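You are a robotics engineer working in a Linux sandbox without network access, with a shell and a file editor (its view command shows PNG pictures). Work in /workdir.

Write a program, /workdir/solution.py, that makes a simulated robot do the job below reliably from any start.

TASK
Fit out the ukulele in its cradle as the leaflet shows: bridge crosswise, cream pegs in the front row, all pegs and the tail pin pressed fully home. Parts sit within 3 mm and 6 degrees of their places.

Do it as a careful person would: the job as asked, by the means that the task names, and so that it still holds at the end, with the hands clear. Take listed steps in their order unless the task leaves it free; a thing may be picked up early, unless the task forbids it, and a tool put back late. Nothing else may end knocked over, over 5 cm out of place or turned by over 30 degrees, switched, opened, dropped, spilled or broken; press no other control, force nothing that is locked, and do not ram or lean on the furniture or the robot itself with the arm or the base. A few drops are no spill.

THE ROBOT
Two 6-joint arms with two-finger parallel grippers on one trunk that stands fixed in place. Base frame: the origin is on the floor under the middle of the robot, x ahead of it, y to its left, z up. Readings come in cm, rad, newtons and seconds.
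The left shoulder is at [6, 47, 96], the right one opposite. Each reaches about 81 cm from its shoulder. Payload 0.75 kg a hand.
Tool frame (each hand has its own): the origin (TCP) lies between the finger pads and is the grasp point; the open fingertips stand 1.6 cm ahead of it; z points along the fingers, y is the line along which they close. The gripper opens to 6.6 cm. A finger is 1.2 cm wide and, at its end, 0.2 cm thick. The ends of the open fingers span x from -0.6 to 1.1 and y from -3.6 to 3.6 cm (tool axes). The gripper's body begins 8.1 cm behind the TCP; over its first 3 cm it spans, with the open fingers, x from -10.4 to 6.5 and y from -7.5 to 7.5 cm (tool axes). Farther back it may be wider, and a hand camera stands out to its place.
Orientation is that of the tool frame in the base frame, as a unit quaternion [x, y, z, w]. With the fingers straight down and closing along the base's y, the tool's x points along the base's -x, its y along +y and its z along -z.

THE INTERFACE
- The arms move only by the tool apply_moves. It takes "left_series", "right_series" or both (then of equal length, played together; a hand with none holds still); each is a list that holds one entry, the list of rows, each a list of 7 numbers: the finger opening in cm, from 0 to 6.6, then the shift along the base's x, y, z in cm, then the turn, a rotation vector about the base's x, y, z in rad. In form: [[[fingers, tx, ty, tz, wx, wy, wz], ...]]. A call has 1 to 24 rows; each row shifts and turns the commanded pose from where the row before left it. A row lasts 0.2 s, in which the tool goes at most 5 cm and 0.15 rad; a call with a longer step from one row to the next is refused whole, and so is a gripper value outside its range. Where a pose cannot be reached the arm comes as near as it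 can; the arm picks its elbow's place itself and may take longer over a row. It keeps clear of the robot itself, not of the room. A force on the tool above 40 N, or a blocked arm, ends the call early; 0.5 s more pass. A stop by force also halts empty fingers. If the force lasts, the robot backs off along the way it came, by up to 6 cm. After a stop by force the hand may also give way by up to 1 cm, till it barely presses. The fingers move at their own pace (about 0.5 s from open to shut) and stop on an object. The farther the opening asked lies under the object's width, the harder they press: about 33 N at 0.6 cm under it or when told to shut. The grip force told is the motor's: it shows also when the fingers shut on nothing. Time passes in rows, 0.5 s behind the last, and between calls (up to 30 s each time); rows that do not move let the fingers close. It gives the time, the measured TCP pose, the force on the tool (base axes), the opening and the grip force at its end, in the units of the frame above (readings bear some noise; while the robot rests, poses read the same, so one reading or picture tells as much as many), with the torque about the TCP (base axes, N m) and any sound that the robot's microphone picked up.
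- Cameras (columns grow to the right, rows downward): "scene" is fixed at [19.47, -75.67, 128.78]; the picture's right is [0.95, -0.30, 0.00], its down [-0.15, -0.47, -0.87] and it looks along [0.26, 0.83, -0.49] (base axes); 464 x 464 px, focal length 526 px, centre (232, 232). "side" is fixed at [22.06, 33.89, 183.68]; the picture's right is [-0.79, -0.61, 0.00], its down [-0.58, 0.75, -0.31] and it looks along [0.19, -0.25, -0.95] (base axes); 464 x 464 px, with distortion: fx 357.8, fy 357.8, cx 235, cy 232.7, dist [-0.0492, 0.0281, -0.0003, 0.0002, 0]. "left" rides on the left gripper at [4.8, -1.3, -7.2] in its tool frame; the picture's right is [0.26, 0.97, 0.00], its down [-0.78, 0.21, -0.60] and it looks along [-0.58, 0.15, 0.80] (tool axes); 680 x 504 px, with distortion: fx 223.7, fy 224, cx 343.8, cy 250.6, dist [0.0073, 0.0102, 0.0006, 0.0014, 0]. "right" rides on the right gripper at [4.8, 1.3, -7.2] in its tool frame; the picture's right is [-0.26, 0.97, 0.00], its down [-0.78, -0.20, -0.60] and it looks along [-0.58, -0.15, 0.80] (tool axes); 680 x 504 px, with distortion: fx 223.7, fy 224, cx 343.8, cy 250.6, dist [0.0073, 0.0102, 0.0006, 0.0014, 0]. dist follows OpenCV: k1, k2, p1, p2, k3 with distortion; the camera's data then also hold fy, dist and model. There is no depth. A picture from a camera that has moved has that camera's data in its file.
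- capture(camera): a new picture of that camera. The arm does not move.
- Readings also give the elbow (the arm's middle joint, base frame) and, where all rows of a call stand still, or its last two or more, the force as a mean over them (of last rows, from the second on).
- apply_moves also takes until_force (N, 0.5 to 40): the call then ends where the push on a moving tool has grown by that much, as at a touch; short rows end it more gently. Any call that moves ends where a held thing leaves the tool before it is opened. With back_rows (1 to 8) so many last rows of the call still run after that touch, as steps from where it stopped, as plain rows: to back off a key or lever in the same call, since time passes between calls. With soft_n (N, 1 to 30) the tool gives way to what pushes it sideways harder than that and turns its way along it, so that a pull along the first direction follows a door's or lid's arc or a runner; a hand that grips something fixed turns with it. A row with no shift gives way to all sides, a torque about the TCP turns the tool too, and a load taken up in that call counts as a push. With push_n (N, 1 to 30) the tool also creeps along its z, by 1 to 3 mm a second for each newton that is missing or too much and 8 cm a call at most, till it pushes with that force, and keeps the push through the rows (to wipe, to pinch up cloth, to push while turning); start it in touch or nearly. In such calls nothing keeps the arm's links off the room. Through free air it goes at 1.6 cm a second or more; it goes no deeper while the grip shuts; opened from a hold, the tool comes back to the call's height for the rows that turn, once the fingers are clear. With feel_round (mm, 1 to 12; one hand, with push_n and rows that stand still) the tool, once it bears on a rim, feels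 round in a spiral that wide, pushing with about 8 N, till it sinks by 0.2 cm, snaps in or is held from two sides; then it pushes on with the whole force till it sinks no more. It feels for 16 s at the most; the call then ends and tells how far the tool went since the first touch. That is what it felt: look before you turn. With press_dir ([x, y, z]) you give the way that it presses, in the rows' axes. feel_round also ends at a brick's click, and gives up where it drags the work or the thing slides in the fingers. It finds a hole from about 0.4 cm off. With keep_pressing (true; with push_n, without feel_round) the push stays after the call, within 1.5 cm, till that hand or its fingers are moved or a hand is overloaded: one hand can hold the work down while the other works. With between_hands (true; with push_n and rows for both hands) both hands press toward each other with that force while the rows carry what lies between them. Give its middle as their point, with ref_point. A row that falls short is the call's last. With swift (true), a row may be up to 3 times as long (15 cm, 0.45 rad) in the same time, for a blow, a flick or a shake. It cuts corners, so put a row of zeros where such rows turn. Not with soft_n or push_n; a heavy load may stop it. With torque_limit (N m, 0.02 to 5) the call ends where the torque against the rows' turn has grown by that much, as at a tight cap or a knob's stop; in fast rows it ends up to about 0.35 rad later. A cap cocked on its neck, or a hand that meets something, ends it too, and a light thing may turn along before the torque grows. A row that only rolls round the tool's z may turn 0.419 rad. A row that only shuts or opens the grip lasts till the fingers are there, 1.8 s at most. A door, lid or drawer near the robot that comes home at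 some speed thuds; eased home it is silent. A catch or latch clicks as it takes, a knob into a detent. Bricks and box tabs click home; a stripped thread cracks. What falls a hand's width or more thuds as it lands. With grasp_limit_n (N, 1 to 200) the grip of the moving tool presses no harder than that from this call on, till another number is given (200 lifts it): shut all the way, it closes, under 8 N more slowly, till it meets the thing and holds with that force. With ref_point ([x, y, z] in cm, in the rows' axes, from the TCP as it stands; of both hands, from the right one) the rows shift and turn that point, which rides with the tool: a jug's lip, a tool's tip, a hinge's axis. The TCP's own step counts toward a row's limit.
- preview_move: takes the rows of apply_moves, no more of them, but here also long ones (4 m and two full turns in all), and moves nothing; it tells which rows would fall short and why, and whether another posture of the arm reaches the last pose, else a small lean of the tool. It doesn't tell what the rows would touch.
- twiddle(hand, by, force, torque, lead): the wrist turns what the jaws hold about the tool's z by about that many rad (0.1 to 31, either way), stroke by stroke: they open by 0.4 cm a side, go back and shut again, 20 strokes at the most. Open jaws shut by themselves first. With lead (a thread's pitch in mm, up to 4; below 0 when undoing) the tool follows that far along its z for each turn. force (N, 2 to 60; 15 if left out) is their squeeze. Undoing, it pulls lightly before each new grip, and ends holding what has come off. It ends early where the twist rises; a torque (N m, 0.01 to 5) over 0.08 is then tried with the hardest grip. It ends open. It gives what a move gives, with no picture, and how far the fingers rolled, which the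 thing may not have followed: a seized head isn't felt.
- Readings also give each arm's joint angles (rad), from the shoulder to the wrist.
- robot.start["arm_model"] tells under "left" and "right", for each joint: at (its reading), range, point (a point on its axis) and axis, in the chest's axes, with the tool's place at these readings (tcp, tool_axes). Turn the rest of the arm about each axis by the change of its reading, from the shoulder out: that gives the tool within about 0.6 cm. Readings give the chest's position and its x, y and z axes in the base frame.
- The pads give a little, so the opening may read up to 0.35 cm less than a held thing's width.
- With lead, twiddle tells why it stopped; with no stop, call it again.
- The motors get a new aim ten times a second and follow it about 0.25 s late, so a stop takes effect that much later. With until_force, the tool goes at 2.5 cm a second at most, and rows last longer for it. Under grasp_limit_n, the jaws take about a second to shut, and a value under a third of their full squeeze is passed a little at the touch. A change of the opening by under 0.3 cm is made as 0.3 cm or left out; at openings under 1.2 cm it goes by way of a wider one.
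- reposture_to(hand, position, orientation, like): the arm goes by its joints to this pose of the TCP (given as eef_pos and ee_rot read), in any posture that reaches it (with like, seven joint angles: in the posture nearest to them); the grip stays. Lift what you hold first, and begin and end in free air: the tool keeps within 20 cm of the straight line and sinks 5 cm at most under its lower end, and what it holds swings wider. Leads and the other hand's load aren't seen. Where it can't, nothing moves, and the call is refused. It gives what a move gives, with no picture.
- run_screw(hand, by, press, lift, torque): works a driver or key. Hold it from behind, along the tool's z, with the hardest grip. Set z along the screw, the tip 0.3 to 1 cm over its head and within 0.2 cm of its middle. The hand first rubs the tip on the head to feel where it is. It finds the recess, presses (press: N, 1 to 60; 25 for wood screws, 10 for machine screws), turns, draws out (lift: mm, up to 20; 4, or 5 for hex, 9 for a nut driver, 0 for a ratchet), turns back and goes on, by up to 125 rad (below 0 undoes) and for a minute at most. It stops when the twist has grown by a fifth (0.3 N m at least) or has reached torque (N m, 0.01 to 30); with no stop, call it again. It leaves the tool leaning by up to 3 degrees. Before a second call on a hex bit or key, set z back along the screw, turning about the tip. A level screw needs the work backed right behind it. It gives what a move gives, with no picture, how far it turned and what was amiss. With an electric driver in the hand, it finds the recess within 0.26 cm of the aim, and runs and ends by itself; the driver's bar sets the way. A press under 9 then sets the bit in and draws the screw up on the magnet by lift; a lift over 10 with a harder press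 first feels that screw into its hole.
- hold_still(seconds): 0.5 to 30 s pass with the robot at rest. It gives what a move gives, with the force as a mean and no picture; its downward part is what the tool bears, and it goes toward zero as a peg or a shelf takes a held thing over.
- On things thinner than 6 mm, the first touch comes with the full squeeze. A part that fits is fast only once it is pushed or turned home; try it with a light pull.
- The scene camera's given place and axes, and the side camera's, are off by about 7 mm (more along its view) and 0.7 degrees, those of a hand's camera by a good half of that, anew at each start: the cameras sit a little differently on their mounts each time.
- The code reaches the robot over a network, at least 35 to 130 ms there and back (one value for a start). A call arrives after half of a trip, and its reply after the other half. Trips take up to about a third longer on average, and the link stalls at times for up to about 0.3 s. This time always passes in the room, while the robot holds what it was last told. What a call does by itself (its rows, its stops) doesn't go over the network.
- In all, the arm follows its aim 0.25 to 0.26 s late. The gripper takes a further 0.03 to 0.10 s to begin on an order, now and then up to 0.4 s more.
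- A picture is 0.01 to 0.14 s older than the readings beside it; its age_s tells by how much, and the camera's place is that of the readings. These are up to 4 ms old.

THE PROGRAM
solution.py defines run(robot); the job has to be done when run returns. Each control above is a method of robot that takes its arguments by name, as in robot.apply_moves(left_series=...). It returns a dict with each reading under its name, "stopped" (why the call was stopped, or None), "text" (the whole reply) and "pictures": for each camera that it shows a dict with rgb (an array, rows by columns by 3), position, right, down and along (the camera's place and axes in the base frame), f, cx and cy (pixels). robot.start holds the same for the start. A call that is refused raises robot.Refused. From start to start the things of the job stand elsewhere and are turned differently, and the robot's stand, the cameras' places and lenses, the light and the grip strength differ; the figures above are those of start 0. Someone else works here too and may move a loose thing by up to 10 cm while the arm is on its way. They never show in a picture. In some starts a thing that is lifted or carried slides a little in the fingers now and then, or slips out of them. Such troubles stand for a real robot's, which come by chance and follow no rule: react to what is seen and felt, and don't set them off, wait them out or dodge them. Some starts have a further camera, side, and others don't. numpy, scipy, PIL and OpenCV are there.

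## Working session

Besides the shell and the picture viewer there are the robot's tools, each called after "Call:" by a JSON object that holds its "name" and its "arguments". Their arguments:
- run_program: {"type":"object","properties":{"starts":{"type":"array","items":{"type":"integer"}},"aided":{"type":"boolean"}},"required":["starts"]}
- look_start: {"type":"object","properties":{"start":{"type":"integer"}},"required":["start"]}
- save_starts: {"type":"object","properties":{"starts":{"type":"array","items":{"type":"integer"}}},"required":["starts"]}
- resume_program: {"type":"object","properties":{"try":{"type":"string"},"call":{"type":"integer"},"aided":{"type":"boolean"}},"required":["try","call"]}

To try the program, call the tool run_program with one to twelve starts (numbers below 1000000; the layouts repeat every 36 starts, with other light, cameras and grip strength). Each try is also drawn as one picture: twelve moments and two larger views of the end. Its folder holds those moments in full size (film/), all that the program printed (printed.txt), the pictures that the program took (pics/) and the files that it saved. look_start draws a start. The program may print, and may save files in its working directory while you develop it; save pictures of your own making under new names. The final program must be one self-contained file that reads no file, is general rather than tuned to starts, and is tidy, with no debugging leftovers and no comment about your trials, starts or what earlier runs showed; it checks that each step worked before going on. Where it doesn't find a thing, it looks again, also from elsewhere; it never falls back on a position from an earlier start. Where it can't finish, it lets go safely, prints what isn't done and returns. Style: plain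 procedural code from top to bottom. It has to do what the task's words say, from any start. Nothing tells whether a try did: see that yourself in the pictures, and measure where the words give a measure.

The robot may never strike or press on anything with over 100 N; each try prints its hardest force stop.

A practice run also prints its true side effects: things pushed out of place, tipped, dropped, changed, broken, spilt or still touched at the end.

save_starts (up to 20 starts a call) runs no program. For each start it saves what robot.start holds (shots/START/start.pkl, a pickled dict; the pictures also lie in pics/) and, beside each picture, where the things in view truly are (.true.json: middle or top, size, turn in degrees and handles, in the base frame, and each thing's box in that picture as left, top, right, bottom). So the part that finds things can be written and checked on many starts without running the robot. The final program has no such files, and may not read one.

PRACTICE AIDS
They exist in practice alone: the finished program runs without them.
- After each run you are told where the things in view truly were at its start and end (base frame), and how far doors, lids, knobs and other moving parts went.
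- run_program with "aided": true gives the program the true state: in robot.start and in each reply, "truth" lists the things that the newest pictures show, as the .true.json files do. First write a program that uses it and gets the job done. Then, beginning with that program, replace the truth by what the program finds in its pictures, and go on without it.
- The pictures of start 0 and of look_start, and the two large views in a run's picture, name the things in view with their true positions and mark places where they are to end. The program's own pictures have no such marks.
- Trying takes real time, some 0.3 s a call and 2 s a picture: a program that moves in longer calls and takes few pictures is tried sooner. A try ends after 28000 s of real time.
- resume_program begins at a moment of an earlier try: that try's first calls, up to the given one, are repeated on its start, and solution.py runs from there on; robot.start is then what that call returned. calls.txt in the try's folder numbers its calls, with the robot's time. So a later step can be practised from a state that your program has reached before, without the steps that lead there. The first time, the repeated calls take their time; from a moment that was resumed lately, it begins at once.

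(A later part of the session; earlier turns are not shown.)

Call:
{"name": "run_program", "arguments": {"starts": [3]}}

```text
start 3: the program ran to its end; ended at 67 s after 77 calls; force stops 0; side effects: none; picture: runs/005_start3/film.png
truly, at the start (base frame, cm): round soundboard middle [55.8, 35.8, 74.9], turned 69.0 degrees; cream bone saddle middle [39.0, 28.5, 75.4], turned -90.0 degrees; black string nut middle [43.5, 18.9, 74.9], turned -2.0 degrees; dark fretboard middle [42.5, -8.1, 75.1], turned -83.0 degrees; shell medallion middle [35.0, 4.2, 74.7], turned -10.0 degrees; shell medallion middle [40.9, 11.4, 74.7], turned -102.0 degrees; cream tuning peg middle [37.0, -30.5, 76.3], turned -90.0 degrees; cream tuning peg middle [37.0, -35.5, 76.3], turned -90.0 degrees; cream tuning peg middle [37.0, -40.5, 76.3], turned -90.0 degrees; cream tuning peg middle [37.0, -45.5, 76.3], turned -90.0 degrees; black tuning peg middle [42.5, -30.5, 76.3], turned -90.0 degrees; black tuning peg middle [42.5, -35.5, 76.3], turned -90.0 degrees; black tuning peg middle [42.5, -40.5, 76.3], turned -90.0 degrees; black tuning peg middle [42.5, -45.5, 76.3], turned -90.0 degrees; brass tail pin middle [39.7, -50.5, 76.0], turned -90.0 degrees; ukulele body middle [56.0, -10.7, 76.9], turned -90.0 degrees
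truly, at the end (base frame, cm): round soundboard middle [55.8, 35.8, 74.9], turned 69.0 degrees; cream bone saddle middle [39.0, 28.5, 75.4], turned -90.0 degrees; black string nut middle [43.5, 18.9, 74.9], turned -2.0 degrees; dark fretboard middle [42.5, -8.1, 75.1], turned -83.0 degrees; shell medallion middle [35.0, 4.2, 74.7], turned -10.0 degrees; shell medallion middle [40.9, 11.4, 74.7], turned -102.0 degrees; cream tuning peg middle [37.0, -30.5, 76.3], turned -90.0 degrees; cream tuning peg middle [37.0, -35.5, 76.3], turned -90.0 degrees; cream tuning peg middle [37.0, -40.5, 76.3], turned -90.0 degrees; cream tuning peg middle [37.0, -45.5, 76.3], turned -90.0 degrees; black tuning peg middle [42.5, -30.5, 76.3], turned -90.0 degrees; black tuning peg middle [42.5, -35.5, 76.3], turned -90.0 degrees; black tuning peg middle [42.5, -40.5, 76.3], turned -90.0 degrees; black tuning peg middle [42.5, -45.5, 76.3], turned -90.0 degrees; brass tail pin middle [39.7, -50.5, 76.0], turned -90.0 degrees; ukulele body middle [56.0, -10.7, 76.9], turned -90.0 degrees
.] err [-0.5  -0.22 -2.11] [-0.8   2.18  0.11] [-1.7, -1.0, -10.0] [0.407, 0.529, 0.0, 1.417, 0.003, 1.236, 0.403] 
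right 56.8 cmd [ 50.  -28.   89.8] err [-0.49 -0.22 -1.87] [-0.69  2.18  0.11] [5.5, 2.4, -4.7] [0.407, 0.529, 0.0, 1.417, 0.003, 1.236, 0.403] 
right 57.5 cmd [ 50.  -28.   89.6] err [-0.43 -0.2  -1.64] [-0.69  1.95  0.11] [6.6, 2.5, -3.5] [0.407, 0.529, 0.0, 1.417, 0.003, 1.234, 0.403] 
right 58.3 cmd [ 50.  -28.   89.4] err [-0.34 -0.13 -1.42] [-0.46  1.72  0.11] [10.4, 4.4, -2.0] [0.407, 0.529, 0.0, 1.417, 0.003, 1.227, 0.403] 
right 59.1 cmd [ 50.  -28.   89.2] err [-0.25 -0.11 -1.23] [-0.46  1.38  0.11] [13.9, 5.6, 0.0] [0.407, 0.527, 0.0, 1.417, 0.003, 1.222, 0.403] 
right 59.9 cmd [ 50. -28.  89.] err [-0.19 -0.07 -1.02] [-0.34  1.26  0.11] [14.5, 7.0, -0.3] [0.407, 0.527, 0.0, 1.419, 0.003, 1.218, 0.403] 
right 60.6 cmd [ 50.  -28.   88.8] err [-0.15 -0.05 -0.86] [-0.23  1.03  0.11] [13.5, 5.4, 1.3] [0.407, 0.527, 0.0, 1.421, 0.003, 1.213, 0.403] 
right 61.4 cmd [ 50.  -28.   88.6] err [-0.13 -0.09 -0.8 ] [-0.23  0.92  0.11] [12.7, 5.6, 2.6] [0.407, 0.527, 0.0, 1.426, 0.003, 1.206, 0.403] 
right 62.2 cmd [ 50.  -28.   88.4] err [-0.07 -0.05 -0.63] [-0.11  0.57  0.11] [11.0, 3.3, 2.8] [0.407, 0.527, 0.0, 1.426, 0.003, 1.199, 0.403] 
right 63.0 cmd [ 50.  -28.   88.2] err [-0.15 -0.08 -0.64] [-0.11  0.57  0.11] [10.5, 4.5, 3.0] [0.407, 0.527, 0.0, 1.433, 0.003, 1.192, 0.403] 
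right 63.8 cmd [ 50. -28.  88.] err [-0.1  -0.06 -0.48] [0.   0.34 0.11] [9.1, 3.9, 4.0] [0.407, 0.527, 0.0, 1.435, 0.003, 1.187, 0.403] 
right 64.5 cmd [ 50.  -28.   87.8] err [-0.09 -0.06 -0.32] [0.   0.34 0.11] [8.8, 3.6, 3.5] [0.407, 0.527, 0.0, 1.438, 0.003, 1.183, 0.403] 
right 65.3 cmd [ 50.  -28.   87.6] err [-0.07 -0.05 -0.17] [0.11 0.23 0.11] [7.8, 2.3, 4.1] [0.407, 0.527, 0.0, 1.438, 0.003, 1.18, 0.403] 
right 66.1 cmd [ 50.  -28.   87.8] err [-0.06 -0.07 -0.39] [0.11 0.23 0.11] [2.7, 0.6, 1.4] [0.407, 0.527, 0.0, 1.44, 0.003, 1.18, 0.403] 
right 66.8 cmd [ 50. -28.  88.] err [-0.1  -0.09 -0.6 ] [0.   0.34 0.11] [-4.6, -1.9, -1.8] [0.407, 0.527, 0.0, 1.44, 0.003, 1.182, 0.403] 
{'stopped': None, 'text': 'right hand would fall short: row 1 (row 1: joint 2 at its end (1 is at the shoulder); short by 15.6 cm and 0.0 rad; no clear posture reaches the last pose from here)', 'right hand would fall short': 'row 1 (row 1: joint 2 at its end (1 is at the shoulder); short by 15.6 cm and 0.0 rad; no clear posture reaches the last pose from here)', 'pictures': {}}
```

```bash
cd /workdir; cut -c1-170 runs/005_start3/printed.txt | head -66 | sed 's/right //; s/cmd//; s/  */ /g'
```

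```text
2.0 [ 50. -28. 88.] err [-0.59 -0.03 -0.03] [-0.34 0.46 0.11] [-15.1, -5.9, 0.5] [0.412, 0.51, 0.0, 1.45, -0.002, 1.192, 0.41] 
2.8 [ 50. -28. 88.] err [-0.45 -0.01 -0.09] [-0.34 0.46 0.11] [-15.7, -5.9, 1.3] [0.412, 0.513, 0.0, 1.445, -0.002, 1.192, 0.41] 
5.5 [ 50. -28. 88.] err [-0.38 -0.02 -0.07] [-0.23 0.34 0. ] [-12.0, -4.9, 1.2] [0.412, 0.513, 0.0, 1.443, -0.002, 1.192, 0.41] 
[49.72, -27.96, 87.96] [0.41, 0.515, 0.0, 1.44, 0.002, 1.19, 0.408]
axis 0
11.8 [ 50.2 -28. 88. ] err [-0.33 -0.02 -0.04] [0. 0.11 0. ] [-17.2, -6.8, -1.1] [0.407, 0.517, 0.0, 1.436, 0.002, 1.19, 0.407] 
12.6 [ 50.4 -28. 88. ] err [-0.29 -0.09 -0.07] [0.11 0. 0. ] [-17.2, -6.5, -2.4] [0.405, 0.522, 0.0, 1.428, 0.002, 1.192, 0.403] 
13.4 [ 50.6 -28. 88. ] err [-0.33 -0.02 -0.05] [0.11 0. 0. ] [-18.4, -6.4, -1.2] [0.405, 0.529, 0.0, 1.417, 0.002, 1.196, 0.403] 
14.1 [ 50.8 -28. 88. ] err [-0.31 -0.07 -0.17] [0.11 0. 0. ] [-17.7, -7.0, -1.3] [0.401, 0.536, 0.0, 1.41, 0.002, 1.197, 0.4] 
14.9 [ 51. -28. 88.] err [-0.36 -0.05 -0.13] [0.11 0.11 0. ] [-18.5, -6.8, -1.3] [0.401, 0.539, 0.0, 1.4, 0.002, 1.203, 0.4] 
15.7 [ 51.2 -28. 88. ] err [-0.35 -0.06 -0.18] [0.11 0.11 0. ] [-18.0, -6.8, -1.6] [0.398, 0.546, 0.0, 1.391, 0.002, 1.206, 0.396] 
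16.4 [ 51.4 -28. 88. ] err [-0.36 -0.09 -0.18] [0.11 0. 0.11] [-18.7, -6.0, -2.1] [0.396, 0.552, 0.0, 1.381, 0.002, 1.21, 0.394] 
17.3 [ 51.6 -28. 88. ] err [-0.35 -0.09 -0.17] [0.11 0.11 0.11] [-18.2, -7.3, -0.6] [0.396, 0.559, 0.0, 1.37, 0.002, 1.215, 0.393] 
18.1 [ 51.8 -28. 88. ] err [-0.35 -0.05 -0.18] [0.11 0.11 0.11] [-18.4, -6.3, -1.6] [0.394, 0.565, 0.0, 1.358, 0.002, 1.22, 0.391] 
18.9 [ 52. -28. 88.] err [-0.33 -0.04 -0.16] [0.11 0. 0.11] [-19.3, -6.7, -1.2] [0.393, 0.572, 0.0, 1.346, 0.002, 1.225, 0.389] 
19.6 [ 51.8 -28. 88. ] err [-0.12 -0.04 -0.15] [0.11 0. 0.11] [-7.0, -2.9, 0.9] [0.393, 0.572, 0.0, 1.344, 0.002, 1.225, 0.389] 
20.4 [ 51.6 -28. 88. ] err [ 0.02 -0.07 -0.25] [0.11 0.23 0.11] [8.6, 3.3, 4.4] [0.393, 0.572, 0.0, 1.347, 0.002, 1.225, 0.389] 
21.2 [ 51.4 -28. 88. ] err [-0.02 -0.18 -0.57] [-0.11 0.57 0.11] [11.7, 3.8, 2.2] [0.393, 0.572, 0.0, 1.358, 0.002, 1.222, 0.389] 
21.9 [ 51.2 -28. 88. ] err [-0.09 -0.21 -0.86] [-0.23 0.92 0.11] [13.1, 5.1, 1.8] [0.394, 0.572, 0.0, 1.37, 0.002, 1.216, 0.389] 
22.7 [ 51. -28. 88.] err [-0.1 -0.16 -1.12] [-0.23 1.15 0.11] [14.1, 4.8, 0.9] [0.396, 0.572, 0.0, 1.381, 0.002, 1.21, 0.393] 
23.5 [ 50.8 -28. 88. ] err [-0.15 -0.23 -1.45] [-0.46 1.38 0.11] [16.4, 7.4, -0.1] [0.396, 0.572, 0.0, 1.391, 0.002, 1.206, 0.393] 
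24.2 [ 50.6 -28. 88. ] err [-0.17 -0.21 -1.64] [-0.57 1.72 0.11] [19.2, 6.8, -1.5] [0.4, 0.571, 0.0, 1.4, 0.002, 1.203, 0.396] 
25.0 [ 50.4 -28. 88. ] err [-0.16 -0.23 -1.79] [-0.69 1.83 0.11] [20.0, 8.0, -2.0] [0.4, 0.569, 0.0, 1.408, 0.002, 1.199, 0.396] 
25.8 [ 50.2 -28. 88. ] err [-0.19 -0.22 -1.71] [-0.57 1.83 0.11] [19.1, 8.6, -3.1] [0.403, 0.562, 0.0, 1.419, 0.002, 1.194, 0.4] 
26.6 [ 50. -28. 88.] err [-0.2 -0.25 -1.72] [-0.57 1.83 0.11] [19.3, 7.5, -2.1] [0.403, 0.555, 0.0, 1.431, 0.002, 1.19, 0.401] 
27.4 [ 49.8 -28. 88. ] err [-0.18 -0.29 -1.65] [-0.57 1.83 0. ] [19.6, 6.7, -2.6] [0.405, 0.548, 0.0, 1.442, 0.002, 1.187, 0.401] 
28.1 [ 49.6 -28. 88. ] err [-0.22 -0.28 -1.68] [-0.69 1.83 0. ] [18.8, 7.1, -2.1] [0.407, 0.541, 0.0, 1.454, 0.002, 1.182, 0.405] 
28.9 [ 49.8 -28. 88. ] err [-0.43 -0.27 -1.67] [-0.69 1.83 0. ] [1.8, 0.8, -5.1] [0.407, 0.541, 0.0, 1.454, 0.002, 1.182, 0.405] 
29.7 [ 50. -28. 88.] err [-0.57 -0.22 -1.58] [-0.57 1.72 0.11] [-4.9, -2.7, -5.3] [0.407, 0.541, 0.0, 1.452, 0.003, 1.182, 0.405] 
axis 1
30.4 [ 50. -27.8 88. ] err [-0.44 -0.36 -1.41] [-0.46 1.38 0. ] [-7.1, -3.2, -6.2] [0.407, 0.541, 0.0, 1.445, 0.003, 1.182, 0.405] 
31.2 [ 50. -27.6 88. ] err [-0.34 -0.35 -1.2 ] [-0.46 1.15 0. ] [-8.3, -3.2, -5.7] [0.41, 0.541, 0.0, 1.438, 0.003, 1.187, 0.408] 
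32.0 [ 50. -27.4 88. ] err [-0.34 -0.27 -1.1 ] [-0.34 1.03 0.11] [-10.2, -3.8, -3.9] [0.415, 0.541, 0.0, 1.435, 0.003, 1.187, 0.412] 
32.8 [ 50. -27.2 88. ] err [-0.24 -0.31 -0.93] [-0.23 0.8 0.11] [-11.3, -5.3, -4.5] [0.417, 0.541, 0.0, 1.428, 0.003, 1.189, 0.414] 
33.5 [ 50. -27. 88.] err [-0.22 -0.3 -0.78] [-0.11 0.57 0.11] [-12.9, -6.9, -3.3] [0.422, 0.541, 0.0, 1.422, 0.003, 1.19, 0.417] 
34.3 [ 50. -26.8 88. ] err [-0.26 -0.2 -0.72] [-0.11 0.57 0.11] [-12.7, -6.7, -3.3] [0.428, 0.541, 0.0, 1.421, 0.002, 1.192, 0.424] 
35.1 [ 50. -26.6 88. ] err [-0.33 -0.22 -0.71] [-0.11 0.46 0.11] [-12.8, -6.8, -3.3] [0.431, 0.541, 0.0, 1.419, 0.002, 1.192, 0.428] 
35.8 [ 50. -26.4 88. ] err [-0.3 -0.23 -0.56] [-0.11 0.34 0. ] [-12.4, -7.0, -2.5] [0.435, 0.541, 0.0, 1.414, 0.002, 1.194, 0.433] 
36.6 [ 50. -26.2 88. ] err [-0.3 -0.27 -0.47] [0. 0.34 0. ] [-15.1, -7.8, -2.0] [0.438, 0.541, 0.0, 1.41, 0.002, 1.196, 0.436] 
37.4 [ 50. -26. 88.] err [-0.19 -0.32 -0.3 ] [0.11 0.11 0. ] [-16.0, -8.4, -1.3] [0.44, 0.541, 0.0, 1.403, 0.002, 1.199, 0.438] 
38.1 [ 50. -26.2 88. ] err [-0.18 -0.1 -0.29] [0.11 0.11 0. ] [-11.1, -5.3, -0.4] [0.44, 0.541, 0.0, 1.403, 0.002, 1.199, 0.438] 
38.9 [ 50. -26.4 88. ] err [-0.14 0.03 -0.29] [0.11 0.11 0. ] [-4.5, -1.4, 1.8] [0.438, 0.541, 0.0, 1.403, 0.003, 1.199, 0.438] 
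39.7 [ 50. -26.6 88. ] err [-0.09 0.11 -0.31] [0.11 0.11 0. ] [2.0, 1.3, 2.5] [0.436, 0.541, 0.0, 1.403, 0.003, 1.199, 0.435] 
40.4 [ 50. -26.8 88. ] err [-0.16 0.11 -0.41] [0. 0.34 0. ] [8.7, 4.8, 3.2] [0.433, 0.541, 0.0, 1.407, 0.003, 1.199, 0.431] 
41.2 [ 50. -27. 88.] err [-0.15 0.1 -0.49] [-0.11 0.46 0. ] [9.8, 5.2, 2.0] [0.429, 0.541, 0.0, 1.41, 0.003, 1.199, 0.426] 
42.0 [ 50. -27.2 88. ] err [-0.21 0.08 -0.65] [-0.23 0.69 0.11] [11.2, 5.8, 2.5] [0.424, 0.541, 0.0, 1.415, 0.003, 1.197, 0.422] 
42.8 [ 50. -27.4 88. ] err [-0.2 0.14 -0.74] [-0.23 0.8 0.11] [11.4, 5.5, 2.8] [0.422, 0.541, 0.0, 1.419, 0.003, 1.196, 0.419] 
43.5 [ 50. -27.6 88. ] err [-0.13 0.14 -0.76] [-0.23 0.8 0. ] [11.5, 5.5, 1.9] [0.417, 0.541, 0.0, 1.421, 0.003, 1.196, 0.415] 
44.5 [ 50. -27.8 88. ] err [-0.14 0.03 -0.88] [-0.34 0.92 0. ] [13.7, 6.0, 0.8] [0.412, 0.541, 0.0, 1.426, 0.003, 1.192, 0.41] 
45.2 [ 50. -28. 88.] err [-0.21 0.03 -1.06] [-0.34 1.03 0. ] [14.4, 7.5, 1.2] [0.408, 0.541, 0.0, 1.433, 0.003, 1.189, 0.407] 
46.0 [ 50. -28.2 88. ] err [-0.21 -0.02 -1.16] [-0.46 1.15 0. ] [14.6, 7.6, 0.2] [0.405, 0.541, 0.0, 1.436, 0.003, 1.189, 0.403] 
46.8 [ 50. -28.4 88. ] err [-0.23 0.03 -1.2 ] [-0.34 1.26 0. ] [13.2, 6.9, -0.6] [0.401, 0.539, 0.0, 1.44, 0.003, 1.187, 0.4] 
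47.5 [ 50. -28.2 88. ] err [-0.23 -0.18 -1.2 ] [-0.34 1.26 0. ] [6.6, 1.6, -2.0] [0.401, 0.539, 0.0, 1.44, 0.003, 1.187, 0.4] 
48.3 [ 50. -28. 88.] err [-0.27 -0.24 -1.19] [-0.34 1.26 0. ] [-0.3, -0.5, -3.1] [0.403, 0.539, 0.0, 1.44, 0.003, 1.187, 0.401] 
axis 2
49.1 [ 50. -28. 88.2] err [-0.28 -0.19 -1.37] [-0.34 1.26 0. ] [3.2, -0.2, -4.0] [0.405, 0.539, 0.0, 1.44, 0.003, 1.187, 0.401] 
49.9 [ 50. -28. 88.4] err [-0.35 -0.21 -1.56] [-0.46 1.49 0. ] [-0.9, -1.3, -5.9] [0.405, 0.539, 0.0, 1.44, 0.003, 1.19, 0.403] 
50.6 [ 50. -28. 88.6] err [-0.44 -0.21 -1.73] [-0.57 1.72 0. ] [-1.8, 0.0, -7.2] [0.405, 0.539, 0.0, 1.438, 0.003, 1.196, 0.403] 
51.4 [ 50. -28. 88.8] err [-0.46 -0.22 -1.79] [-0.57 1.83 0. ] [-4.5, -2.4, -8.3] [0.405, 0.539, 0.0, 1.435, 0.003, 1.204, 0.403] 
52.2 [ 50. -28. 89.] err [-0.5 -0.23 -1.94] [-0.69 1.95 0. ] [-4.0, -2.4, -8.6] [0.405, 0.538, 0.0, 1.433, 0.003, 1.208, 0.403] 
52.9 [ 50. -28. 89.2] err [-0.56 -0.27 -2.08] [-0.8 2.18 0. ] [-1.8, -1.0, -8.2] [0.407, 0.538, 0.0, 1.431, 0.003, 1.215, 0.403] 
53.7 [ 50. -28. 89.4] err [-0.56 -0.28 -2.14] [-0.8 2.18 0.11] [-2.0, -0.4, -9.5] [0.407, 0.536, 0.0, 1.429, 0.003, 1.218, 0.403] 
54.5 [ 50. -28. 89.6] err [-0.52 -0.24 -2.1 ] [-0.8 2.18 0.11] [-0.8, -1.2, -9.0] [0.407, 0.534, 0.0, 1.426, 0.003, 1.223, 0.403] 
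55.2 [ 50. -28. 89.8] err [-0.52 -0.24 -2.15] [-0.8 2.18 0.11] [-1.3, -0.7, -8.6] [0.407, 0.532, 0.0, 1.421, 0.003, 1.229, 0.403] 
56.0 [ 50. -28. 90.] err [-0.5 -0.22 -2.11] [-0.8 2.18 0.11] [-1.7, -1.0, -10.0] [0.407, 0.529, 0.0, 1.417, 0.003, 1.236, 0.403] 
56.8 [ 50. -28. 89.8] err [-0.49 -0.22 -1.87] [-0.69 2.18 0.11] [5.5, 2.4, -4.7] [0.407, 0.529, 0.0, 1.417, 0.003, 1.236, 0.403] 
```

```bash
cd /workdir; cat > /tmp/k.py <<'E'
import pickle,numpy as np
from scipy.spatial.transform import Rotation as Rot
np.set_printoptions(precision=4,suppress=True,linewidth=160)
st=pickle.load(open('runs/005_start3/start.pkl','rb')); log=pickle.load(open('runs/005_start3/log.pkl','rb'))
J=[0,1,3,4,5,6]
def fk(m,q):
    R=np.eye(3);t=np.zeros(3)
    for j,a in zip(J,q):
        ax=np.array(m['axis'][j]);ax/=np.linalg.norm(ax);p=np.array(m['point'][j])+[0,0,96]
        Rj=Rot.from_rotvec(ax*(a-m['at'][j])).as_matrix()
        t=t+R@(p-Rj@p);R=R@Rj
    return R@(np.array(m['tcp'])+[0,0,96])+t, R@np.array(m['tool_axes']).T
m=st['arm_model']['right']
def ik(p,R,q):
    q=np.array(q,float)
    for _ in range(20):
        def e(q):
            pp,RR=fk(m,q);return np.r_[pp-p,Rot.from_matrix(RR@R.T).as_rotvec()*20]
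        e0=e(q);Jm=np.array([(e(q+1e-5*np.eye(6)[i])-e0)/1e-5 for i in range(6)]).T
        q-=np.linalg.solve(Jm,e0)
    return q
for h,p,qq,r in log[::2]:
    q=np.array(r[h+'_joint angles'])[J]
    pp,RR=fk(m,q)
    qc=ik(p,Rot.from_quat(qq).as_matrix(),q)
    qm=ik(np.array(r[h+'_eef_pos']),Rot.from_quat(r[h+'_ee_rot']).as_matrix(),q)
    print(p,np.round(pp-r[h+'_eef_pos'],2),np.round(np.degrees(qc-q),2),np.round(np.degrees(qm),2))
for s in range(4):
    mm=pickle.load(open(f'shots/{s}/start.pkl','rb'))['arm_model']
    for h in mm:
        m=mm[h];print(h,fk(m,np.zeros(6))[0],fk(m,[0.3,0.9,0.8,0.2,1,0.5])[0],fk(m,np.zeros(6))[1].ravel())
E
python3 /tmp/k.py
```

```text
[ 50. -28.  88.] [ 0.04 -0.02 -0.05] [-0.26  0.55 -1.11  0.14 -0.01 -0.2 ] [23.65 29.13 83.12 -0.12 68.33 23.54]
[ 50. -28.  88.] [0.   0.05 0.04] [-0.26  0.38 -0.71  0.14 -0.01 -0.2 ] [23.54 29.43 82.7  -0.06 68.31 23.51]
[ 50.4 -28.   88. ] [-0.02  0.03  0.03] [-0.05  0.54 -1.02 -0.09  0.49  0.02] [23.15 29.91 81.87  0.13 68.2  23.06]
[ 50.8 -28.   88. ] [-0.01 -0.03 -0.05] [-0.    0.43 -1.18 -0.09  0.7   0.  ] [23.   30.65 80.8   0.13 68.53 22.9 ]
[ 51.2 -28.   88. ] [-0.01 -0.05  0.01] [-0.01  0.55 -1.31 -0.09  0.7   0.05] [22.82 31.35 79.6   0.18 69.14 22.72]
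[ 51.6 -28.   88. ] [-0.05  0.03 -0.05] [-0.08  0.52 -1.34 -0.09  0.72  0.04] [22.61 32.02 78.42  0.18 69.65 22.39]
[ 52. -28.  88.] [-0.02  0.01 -0.02] [-0.08  0.49 -1.23 -0.09  0.69  0.1 ] [22.49 32.72 77.17  0.13 70.1  22.29]
[ 51.6 -28.   88. ] [0.   0.03 0.04] [ 0.09 -0.23 -0.03 -0.09  0.14  0.27] [22.45 32.82 77.19  0.23 70.2  22.21]
[ 51.2 -28.   88. ] [0.01 0.01 0.01] [ 0.22 -0.94 -0.11 -0.09  0.13  0.45] [22.55 32.77 78.52  0.17 69.67 22.33]
[ 50.8 -28.   88. ] [ 0.01 -0.05  0.02] [ 0.28 -1.63 -0.1  -0.09  0.19  0.41] [22.75 32.74 79.8   0.14 68.94 22.54]
[ 50.4 -28.   88. ] [ 0.01 -0.02  0.04] [ 0.24 -2.15  0.12 -0.09  0.09  0.42] [22.95 32.64 80.69  0.11 68.66 22.75]
[ 50. -28.  88.] [ 0.01 -0.03  0.02] [ 0.26 -2.03 -0.02 -0.09  0.11  0.32] [23.09 31.8  82.02  0.23 68.12 22.84]
[ 49.6 -28.   88. ] [-0.06 -0.    0.02] [ 0.22 -1.9  -0.18 -0.09  0.08  0.28] [23.29 31.08 83.21  0.12 67.7  23.2 ]
[ 50. -28.  88.] [-0.05 -0.02 -0.03] [ 0.03 -1.23 -1.22 -0.15  0.57  0.09] [23.31 31.03 83.08  0.19 67.72 23.08]
[ 50.  -27.6  88. ] [-0.02 -0.02 -0.03] [ 0.29 -0.93 -0.93 -0.15  0.49  0.36] [23.55 30.94 82.44  0.06 67.89 23.48]
[ 50.  -27.2  88. ] [-0.   -0.04 -0.02] [ 0.33 -0.63 -0.88 -0.15  0.6   0.45] [23.95 30.96 81.84  0.15 68.06 23.74]
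[ 50.  -26.8  88. ] [-0.04 -0.02 -0.04] [ 0.13 -0.32 -1.01 -0.09  0.65  0.31] [24.51 30.98 81.36  0.16 68.26 24.29]
[ 50.  -26.4  88. ] [ 0.02 -0.01 -0.01] [ 0.15 -0.01 -1.15 -0.09  0.77  0.22] [24.96 30.95 81.09  0.07 68.36 24.9 ]
[ 50. -26.  88.] [ 0.02 -0.    0.04] [ 0.29  0.31 -1.08 -0.09  0.72  0.36] [25.2  30.98 80.48  0.19 68.61 25.09]
[ 50.  -26.4  88. ] [ 0.01 -0.02  0.03] [-0.02 -0.01 -0.52 -0.15  0.48 -0.07] [25.12 31.02 80.4   0.19 68.66 25.01]
[ 50.  -26.8  88. ] [0.02 0.03 0.04] [-0.16 -0.32 -0.21 -0.15  0.25 -0.09] [24.79 30.99 80.7   0.18 68.65 24.68]
[ 50.  -27.2  88. ] [ 0.06 -0.02  0.05] [-0.08 -0.63 -0.13 -0.15  0.14 -0.01] [24.38 31.02 81.15  0.1  68.58 24.18]
[ 50.  -27.6  88. ] [-0.04 -0.06 -0.  ] [-0.11 -0.93  0.04 -0.15 -0.02 -0.04] [23.95 31.05 81.33  0.15 68.48 23.85]
[ 50. -28.  88.] [-0.   -0.04 -0.03] [-0.03 -1.23 -0.13 -0.15  0.17 -0.02] [23.44 30.93 82.15  0.12 68.03 23.35]
[ 50.  -28.4  88. ] [-0.   -0.01  0.01] [-0.07 -1.4  -0.04 -0.15  0.07 -0.06] [22.97 30.86 82.58  0.21 67.89 22.85]
[ 50. -28.  88.] [ 0.   -0.05  0.  ] [ 0.26 -1.11 -0.54 -0.15  0.28  0.32] [23.13 30.87 82.53  0.21 67.92 23.01]
[ 50.  -28.   88.4] [-0.01 -0.02 -0.03] [ 0.14 -1.4  -0.86 -0.15  0.72  0.21] [23.21 30.9  82.42  0.2  68.26 23.09]
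[ 50.  -28.   88.8] [-0.01 -0.06 -0.05] [ 0.14 -1.69 -0.91 -0.15  0.54  0.21] [23.24 30.81 82.23  0.23 68.9  23.11]
[ 50.  -28.   89.2] [-0.03  0.05  0.  ] [ 0.03 -1.91 -1.02 -0.15  0.53  0.21] [23.26 30.78 82.06  0.15 69.5  23.16]
[ 50.  -28.   89.6] [-0.04  0.03 -0.05] [ 0.03 -1.95 -1.09 -0.15  0.69  0.21] [23.28 30.58 81.62  0.15 70.14 23.07]
[ 50. -28.  90.] [-0.    0.03  0.05] [ 0.03 -1.92 -0.94 -0.15  0.58  0.21] [23.29 30.34 81.24  0.15 70.76 23.08]
[ 50.  -28.   89.6] [-0.03  0.03 -0.02] [ 0.03 -1.66 -0.58 -0.15  0.06  0.21] [23.27 30.26 81.23  0.16 70.6  23.06]
[ 50.  -28.   89.2] [0.02 0.04 0.06] [ 0.03 -1.28 -0.22 -0.15  0.12  0.21] [23.29 30.22 81.27  0.15 69.99 23.08]
[ 50.  -28.   88.8] [-0.03  0.   -0.03] [ 0.03 -1.   -0.1  -0.15  0.02  0.21] [23.28 30.19 81.37  0.23 69.5  23.04]
[ 50.  -28.   88.4] [0.01 0.05 0.  ] [ 0.03 -0.72 -0.06 -0.15  0.21  0.21] [23.27 30.15 81.79  0.15 68.66 23.06]
[ 50. -28.  88.] [-0.    0.05  0.  ] [ 0.03 -0.43 -0.25 -0.15  0.28  0.21] [23.27 30.12 82.36  0.17 67.87 23.05]
[ 50.  -28.   87.6] [0.01 0.05 0.01] [ 0.03 -0.13 -0.11 -0.15  0.07  0.21] [23.24 30.15 82.49  0.23 67.55 23.  ]
[ 50. -28.  88.] [-0.05  0.05 -0.02] [ 0.03 -0.43 -0.54 -0.15  0.57  0.21] [23.24 30.19 82.49  0.17 67.67 23.02]
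left [ 11.9504  46.9917 175.9742] [67.6222 24.4479 88.3954] [ 1.      0.0006 -0.0008 -0.0007  1.     -0.0001  0.0008  0.0001  1.    ]
right [ 11.9535 -47.0056 175.9717] [ 67.6292 -24.4535  88.3922] [ 1.     -0.0008 -0.0008  0.0007  1.     -0.0001  0.0008  0.      1.    ]
left [ 11.9461  46.9988 175.9712] [67.6277 24.4447 88.397 ] [ 1.      0.0009 -0.0007 -0.0009  1.      0.0001  0.0007 -0.      1.    ]
right [ 11.9339 -47.004  175.9713] [ 67.6297 -24.4426  88.4068] [ 1.     -0.0009 -0.001   0.001   1.      0.      0.001   0.      1.    ]
left [ 11.9455  46.999  175.9885] [67.6304 24.4452 88.395 ] [ 1.      0.0008 -0.0008 -0.0008  1.      0.      0.0008 -0.      1.    ]
right [ 11.9445 -46.9967 175.9682] [ 67.6226 -24.4413  88.4026] [ 1.     -0.0009 -0.0009  0.0008  1.     -0.0001  0.0009  0.0001  1.    ]
left [ 11.9405  46.9892 175.9765] [67.6295 24.4376 88.3922] [ 1.      0.0008 -0.0008 -0.0008  1.     -0.      0.0007 -0.      1.    ]
right [ 11.9521 -46.9952 175.9683] [ 67.6219 -24.4429  88.395 ] [ 1.     -0.0007 -0.0005  0.0008  1.     -0.0001  0.0006 -0.      1.    ]
```

```bash
cd /workdir; cat > explib.py <<'E'
import numpy as np, time, pickle
from scipy.spatial.transform import Rotation as Rot
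DOWN = Rot.from_quat([0,1,0,0])
def ori(yaw,tilt,roll=0):
    return Rot.from_euler('z',yaw,degrees=True)*Rot.from_euler('x',roll,degrees=True)*Rot.from_euler('y',-tilt,degrees=True)*DOWN
class X:
    def __init__(s,robot):
        s.robot=robot; s.r=robot.start; s.log=[]; s.pics={}
        s.cmd={h:[np.array(robot.start[h+'_eef_pos']),Rot.from_quat(robot.start[h+'_ee_rot'])] for h in('left','right')}
        s.w={'left':6.6,'right':6.6}
    def goto(s,h,p,R,w=None,v=4.0,wait=0,nmin=1,say=False,**kw):
        if w is not None: s.w[h]=w
        w=s.w[h];cmd=s.cmd
        p=np.array(p,float)
        d=p-cmd[h][0]; rv=(R*cmd[h][1].inv()).as_rotvec()
        n=max(nmin,int(np.ceil(max(np.linalg.norm(d)/v,np.linalg.norm(rv)/0.14))))
        rows=[[w,*(d/n),*(rv/n)]]*n+[[w,0,0,0,0,0,0]]*wait
        for i in range(0,len(rows),24):
            r=s.robot.apply_moves(**{h+'_series':[rows[i:i+24]]},**kw)
        cmd[h]=[p,R]
        e=np.array(r[h+'_eef_pos'])-p
        if say or np.linalg.norm(e)>2.5 or r['stopped']: print(h,r['time'],'cmd',p,'err',np.round(e,2),r[h+'_contact_force'],r[h+'_width'],r['stopped'] or '')
        s.log.append((h,p,R.as_quat(),{k:v for k,v in r.items() if k not in('pictures','truth')}))
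        s.r=r
        return r
    def snap(s,h,name):
        r=s.robot.capture(camera=h)
        s.pics[name]=dict(pic=r['pictures'][h],hand=h,read={k:v for k,v in s.r.items() if k not in('pictures','truth')},cmd=(s.cmd.get(h) or [0])[0],truth=r.get('truth'))
    def save(s):
        pickle.dump(dict(log=s.log,pics=s.pics,model=s.robot.start.get('arm_model')),open('data.pkl','wb'))
E
cat > e1.py <<'E'
def run(robot):
    x=X(robot); k=[0]
    def view(h,p,yaw,tilt,w=None):
        x.goto(h,p,ori(yaw,tilt),w=w,wait=3); x.snap(h,f'{h[0]}{k[0]:02d}'); k[0]+=1
    x.goto('right',[38,-50,100],ori(0,0))
    x.goto('left',[36,15,98],ori(-20,0))
    for p,yaw,tilt in [([50,12,92],0,0),([53,8,86],0,0),([53,8,90],-40,10),([52,1,88],-80,15),([52,-3,88],-60,25),([48,6,83],-30,10),([46,8,90],20,0),([50,-4,86],-90,30),([43,2,84],-20,20),
        ([49,33,82],0,0),([47,33,78.5],40,20),([49,32,79],-50,10),([35,23,81],0,0),([34,24,79],-50,30),([34,22,79],50,30),([35,3,79],-40,0),([33,4,78],0,30),([36,-3,82],-60,10)]:
        view('left',p,yaw,tilt)
    x.goto('left',[36,20,95],ori(-20,0))
    for w in [6.6,5,3.5,2,1,0]: view('left',[48,38,84],0,0,w)
    x.goto('left',[36,30,98],ori(0,0),w=6.6)
    for p,yaw,tilt in [([52,-35,90],0,0),([53,-37,84],0,0),([52,-36,83],40,15),([52,-28,85],70,10),([53,-22,87],20,10),([52,-14,88],60,20),([52,-10,88],90,25),([50,-40,83],-30,20),([49,-30,82],10,30),
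        ([39,-16,82],0,0),([39,-14,83],70,10),([38,-20,80],90,20),([36,-43,86],0,0),([33,-40,81],0,25),([35,-52,81],-40,30),([34,-55,81],0,35),([37,-46,82],80,20)]:
        view('right',p,yaw,tilt)
    x.goto('right',[40,-50,92],ori(0,0))
    for w in [6.6,5,3.5,2,1,0]: view('right',[50,-58,82],0,0,w)
    x.goto('right',[45,-45,95],ori(0,0),w=6.6)
    x.save()
E
cat explib.py e1.py > solution.py
```

```text
(no output)
```

Call:
{"name": "run_program", "arguments": {"starts": [15], "aided": true}}

```text
start 15: the program ran to its end; ended at 116 s after 100 calls; force stops 0; side effects: none; picture: runs/006_start15/film.png
truly, at the start (base frame, cm): round soundboard middle [48.1, 33.4, 74.9], turned -132.0 degrees; cream bone saddle middle [34.0, 23.5, 75.4], turned -90.0 degrees; black string nut middle [32.1, 5.4, 74.9], turned 111.0 degrees; dark fretboard middle [37.9, -13.8, 74.9], turned -90.0 degrees; shell medallion middle [35.5, 0.0, 74.7], turned -25.0 degrees; shell medallion middle [55.7, 17.8, 74.7], turned -132.0 degrees; cream tuning peg middle [32.0, -35.5, 76.3], turned -90.0 degrees; cream tuning peg middle [32.0, -40.5, 76.3], turned -90.0 degrees; cream tuning peg middle [32.0, -45.5, 76.3], turned -90.0 degrees; cream tuning peg middle [32.0, -50.5, 76.3], turned -90.0 degrees; black tuning peg middle [37.5, -35.5, 76.3], turned -90.0 degrees; black tuning peg middle [37.5, -40.5, 76.3], turned -90.0 degrees; black tuning peg middle [37.5, -45.5, 76.3], turned -90.0 degrees; black tuning peg middle [37.5, -50.5, 76.3], turned -90.0 degrees; brass tail pin middle [34.7, -55.5, 76.0], turned -90.0 degrees; ukulele body middle [51.0, -15.7, 76.9], turned -90.0 degrees
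truly, at the end (base frame, cm): round soundboard middle [48.1, 33.4, 74.9], turned -132.0 degrees; cream bone saddle middle [34.0, 23.5, 75.4], turned -90.0 degrees; black string nut middle [32.1, 5.4, 74.9], turned 111.0 degrees; dark fretboard middle [37.9, -13.8, 74.9], turned -90.0 degrees; shell medallion middle [35.5, 0.0, 74.7], turned -25.0 degrees; shell medallion middle [55.7, 17.8, 74.7], turned -132.0 degrees; cream tuning peg middle [32.0, -35.5, 76.3], turned -90.0 degrees; cream tuning peg middle [32.0, -40.5, 76.3], turned -90.0 degrees; cream tuning peg middle [32.0, -45.5, 76.3], turned -90.0 degrees; cream tuning peg middle [32.0, -50.5, 76.3], turned -90.0 degrees; black tuning peg middle [37.5, -35.5, 76.3], turned -90.0 degrees; black tuning peg middle [37.5, -40.5, 76.3], turned -90.0 degrees; black tuning peg middle [37.5, -45.5, 76.3], turned -90.0 degrees; black tuning peg middle [37.5, -50.5, 76.3], turned -90.0 degrees; brass tail pin middle [34.7, -55.5, 76.0], turned -90.0 degrees; ukulele body middle [51.0, -15.7, 76.9], turned -90.0 degrees
left 10.4 cmd [52.  1. 88.] err [-0.76  2.14  2.12] [-3.9, 2.8, 1.6] 6.61 
left 12.2 cmd [52. -3. 88.] err [-1.37  2.59 -0.42] [-9.2, 10.3, -3.4] 6.61 
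left 17.0 cmd [46.  8. 90.] err [-1.11  2.35 -0.32] [-4.3, 3.0, -8.3] 6.61 
left 21.2 cmd [50. -4. 86.] err [-1.03  2.33  1.59] [-20.0, 16.7, -0.7] 6.61 
left 24.1 cmd [43.  2. 84.] err [-1.01  2.51  0.16] [9.1, -12.1, -5.5] 6.61 
left 26.9 cmd [49. 33. 82.] err [-1.4   2.23  1.32] [-6.0, 1.8, -4.4] 6.61 
left 29.4 cmd [47.  33.  78.5] err [-1.02  2.47  1.68] [10.9, -4.0, -3.4] 6.61 
left 33.0 cmd [49. 32. 79.] err [-1.34  2.4   2.15] [-14.4, 3.0, 1.4] 6.61 
left 35.5 cmd [35. 23. 81.] err [-0.87  2.55  1.58] [10.8, -6.7, -6.2] 6.61 
left 38.5 cmd [34. 24. 79.] err [-0.93  2.28  1.98] [9.3, -5.1, -4.6] 6.61 
left 42.3 cmd [34. 22. 79.] err [-1.03  2.38  2.34] [-7.0, 10.4, 2.4] 6.61 
left 45.3 cmd [35.  3. 79.] err [-0.59  4.65  2.23] [-10.4, 15.4, 1.7] 6.61 
left 47.9 cmd [33.  4. 78.] err [-0.96  4.22  1.77] [4.2, -7.4, -1.3] 6.61 
left 50.6 cmd [36. -3. 82.] err [-0.94  4.49  2.04] [-10.9, 17.1, 0.4] 6.61 
left 52.6 cmd [36. 20. 95.] err [-0.36  3.84  1.56] [11.6, -9.4, 0.8] 6.61 
left 55.2 cmd [48. 38. 84.] err [-1.41  4.24  2.34] [-13.8, 1.7, 0.8] 6.61 
left 56.8 cmd [48. 38. 84.] err [-1.19  4.3   2.29] [-14.3, 2.2, 0.0] 5.0 
left 58.4 cmd [48. 38. 84.] err [-1.16  4.31  2.32] [-13.5, 1.5, -1.0] 3.49 
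left 60.0 cmd [48. 38. 84.] err [-1.13  4.31  2.35] [-13.0, 2.3, -1.1] 2.0 
left 61.4 cmd [48. 38. 84.] err [-1.11  4.31  2.37] [-12.7, 1.2, -0.8] 1.01 
left 63.0 cmd [48. 38. 84.] err [-0.98  4.3   2.37] [-7.3, 2.0, 1.3] 0.0 
left 64.8 cmd [36. 30. 98.] err [-0.59  4.34  1.42] [-1.4, 1.7, -9.9] 6.55 
right 103.7 cmd [ 37. -46.  82.] err [-2.61 -7.38 -0.78] [8.2, 0.7, -9.0] 6.61 
right 104.6 cmd [ 40. -50.  92.] err [ -6.01  -3.36 -10.82] [1.8, 2.6, -7.8] 6.61 
right 105.6 cmd [ 50. -58.  82.] err [-13.93   3.43  -2.37] [-8.4, 3.3, 7.5] 6.61 
right 107.2 cmd [ 50. -58.  82.] err [-13.86   3.44  -2.38] [-4.9, 4.5, 4.3] 5.0 
right 109.2 cmd [ 50. -58.  82.] err [-13.8    3.41  -2.35] [-4.0, 2.9, 5.0] 3.49 
right 110.8 cmd [ 50. -58.  82.] err [-13.67   3.35  -2.27] [-3.0, 2.9, 6.3] 2.0 
right 112.2 cmd [ 50. -58.  82.] err [-13.66   3.34  -2.28] [-4.7, 3.5, 7.1] 1.01 
right 113.8 cmd [ 50. -58.  82.] err [-13.65   3.34  -2.28] [-1.9, 1.6, 1.7] 0.0 
right 116.3 cmd [ 45. -45.  95.] err [-13.44   2.57  -2.92] [0.5, -1.1, -9.5] 6.61
```

```bash
cd /workdir; ls runs
```

```text
003_start0
004_start0
005_start3
006_start15
```

```bash
cd /workdir; cat > dv.py <<'E'
import pickle,sys,numpy as np,cv2
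def mont(ims,cols,out,sc=1,labels=None):
    h=max(i.shape[0] for i in ims);w=max(i.shape[1] for i in ims);h=int(h*sc);w=int(w*sc)
    W=np.zeros((h*((len(ims)+cols-1)//cols),w*cols,3),np.uint8)
    for k,i in enumerate(ims):
        i=cv2.resize(np.ascontiguousarray(i),(int(i.shape[1]*sc),int(i.shape[0]*sc)),interpolation=cv2.INTER_CUBIC if sc>1 else cv2.INTER_AREA)
        if labels: cv2.putText(i,str(labels[k]),(3,14),0,0.5,(255,255,0),1)
        W[k//cols*h:k//cols*h+i.shape[0],k%cols*w:k%cols*w+i.shape[1]]=i
    cv2.imwrite(out,W[...,::-1])
E
python3 - <<'E'
import sys; sys.path.insert(0,'/workdir')
from dv import *
d=pickle.load(open('/workdir/runs/006_start15/data.pkl','rb'))['pics']
ks=list(d)
mont([d[k]['pic']['rgb'][::-1,::-1] for k in ks[:20]],4,'/workdir/v/m.png',0.6,ks[:20])
mont([d[k]['pic']['rgb'][::-1,::-1] for k in ks[22:42]],4,'/workdir/v/m2.png',0.6,ks[22:42])
E
python3 - <<'E'
import pickle
for l in pickle.load(open('/workdir/runs/006_start15/data.pkl','rb'))['log'][-12:-6]: print(l[1],l[3]['text'][:0],l[3]['right_joint angles'],[ (k,v) for k,v in l[3].items() if 'short' in k or 'note' in k]); 
print(l[3].keys())
print(pickle.load(open('/workdir/runs/006_start15/data.pkl','rb'))['log'][-9][3]['text'][-400:])
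E
```

```text
[ 33. -40.  81.]  [0.33, -0.021, 0.0, 2.644, -0.784, 0.187, 1.087] []
[ 35. -52.  81.]  [0.045, 0.045, 0.0, 2.609, -1.269, 0.342, 1.925] []
[ 34. -55.  81.]  [-0.229, 0.026, 0.0, 2.698, -3.033, 0.12, 3.039] []
[ 37. -46.  82.]  [-0.215, 0.026, 0.0, 2.698, -3.061, 0.119, 3.035] []
[ 40. -50.  92.]  [-0.201, 0.019, 0.0, 2.698, -2.8, 0.098, 2.826] []
[ 50. -58.  82.]  [-0.237, 0.141, 0.0, 2.632, -3.051, 0.162, 3.049] []
dict_keys(['stopped', 'text', 'time', 'left_eef_pos', 'left_ee_rot', 'left_contact_force', 'left_torque', 'left_width', 'left_grip_force', 'left_joint angles', 'left_elbow', 'right_eef_pos', 'right_ee_rot', 'right_contact_force', 'right_torque', 'right_width', 'right_grip_force', 'right_joint angles', 'right_elbow', 'right hand out of reach, approached as far as the arm can', "right joints allow a turn about the tool's z of", 'chest position', 'chest axes'])
 [-0.215, 0.026, 0.0, 2.698, -3.061, 0.119, 3.035]
right_elbow: [12.61, -48.41, 125.8]
right hand out of reach, approached as far as the arm can: row 1 (row 1: joint 4, 6 at its end (1 is at the shoulder); short by 0.2 cm and 0.07 rad)
right joints allow a turn about the tool's z of: [0.0, -6.109]
chest position: [-0.01, -0.01, 95.98]
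chest axes: [[1.0, 0.0, 0.0], [0.0, 1.0, 0.0], [0.0, 0.0, 1.0]]
```

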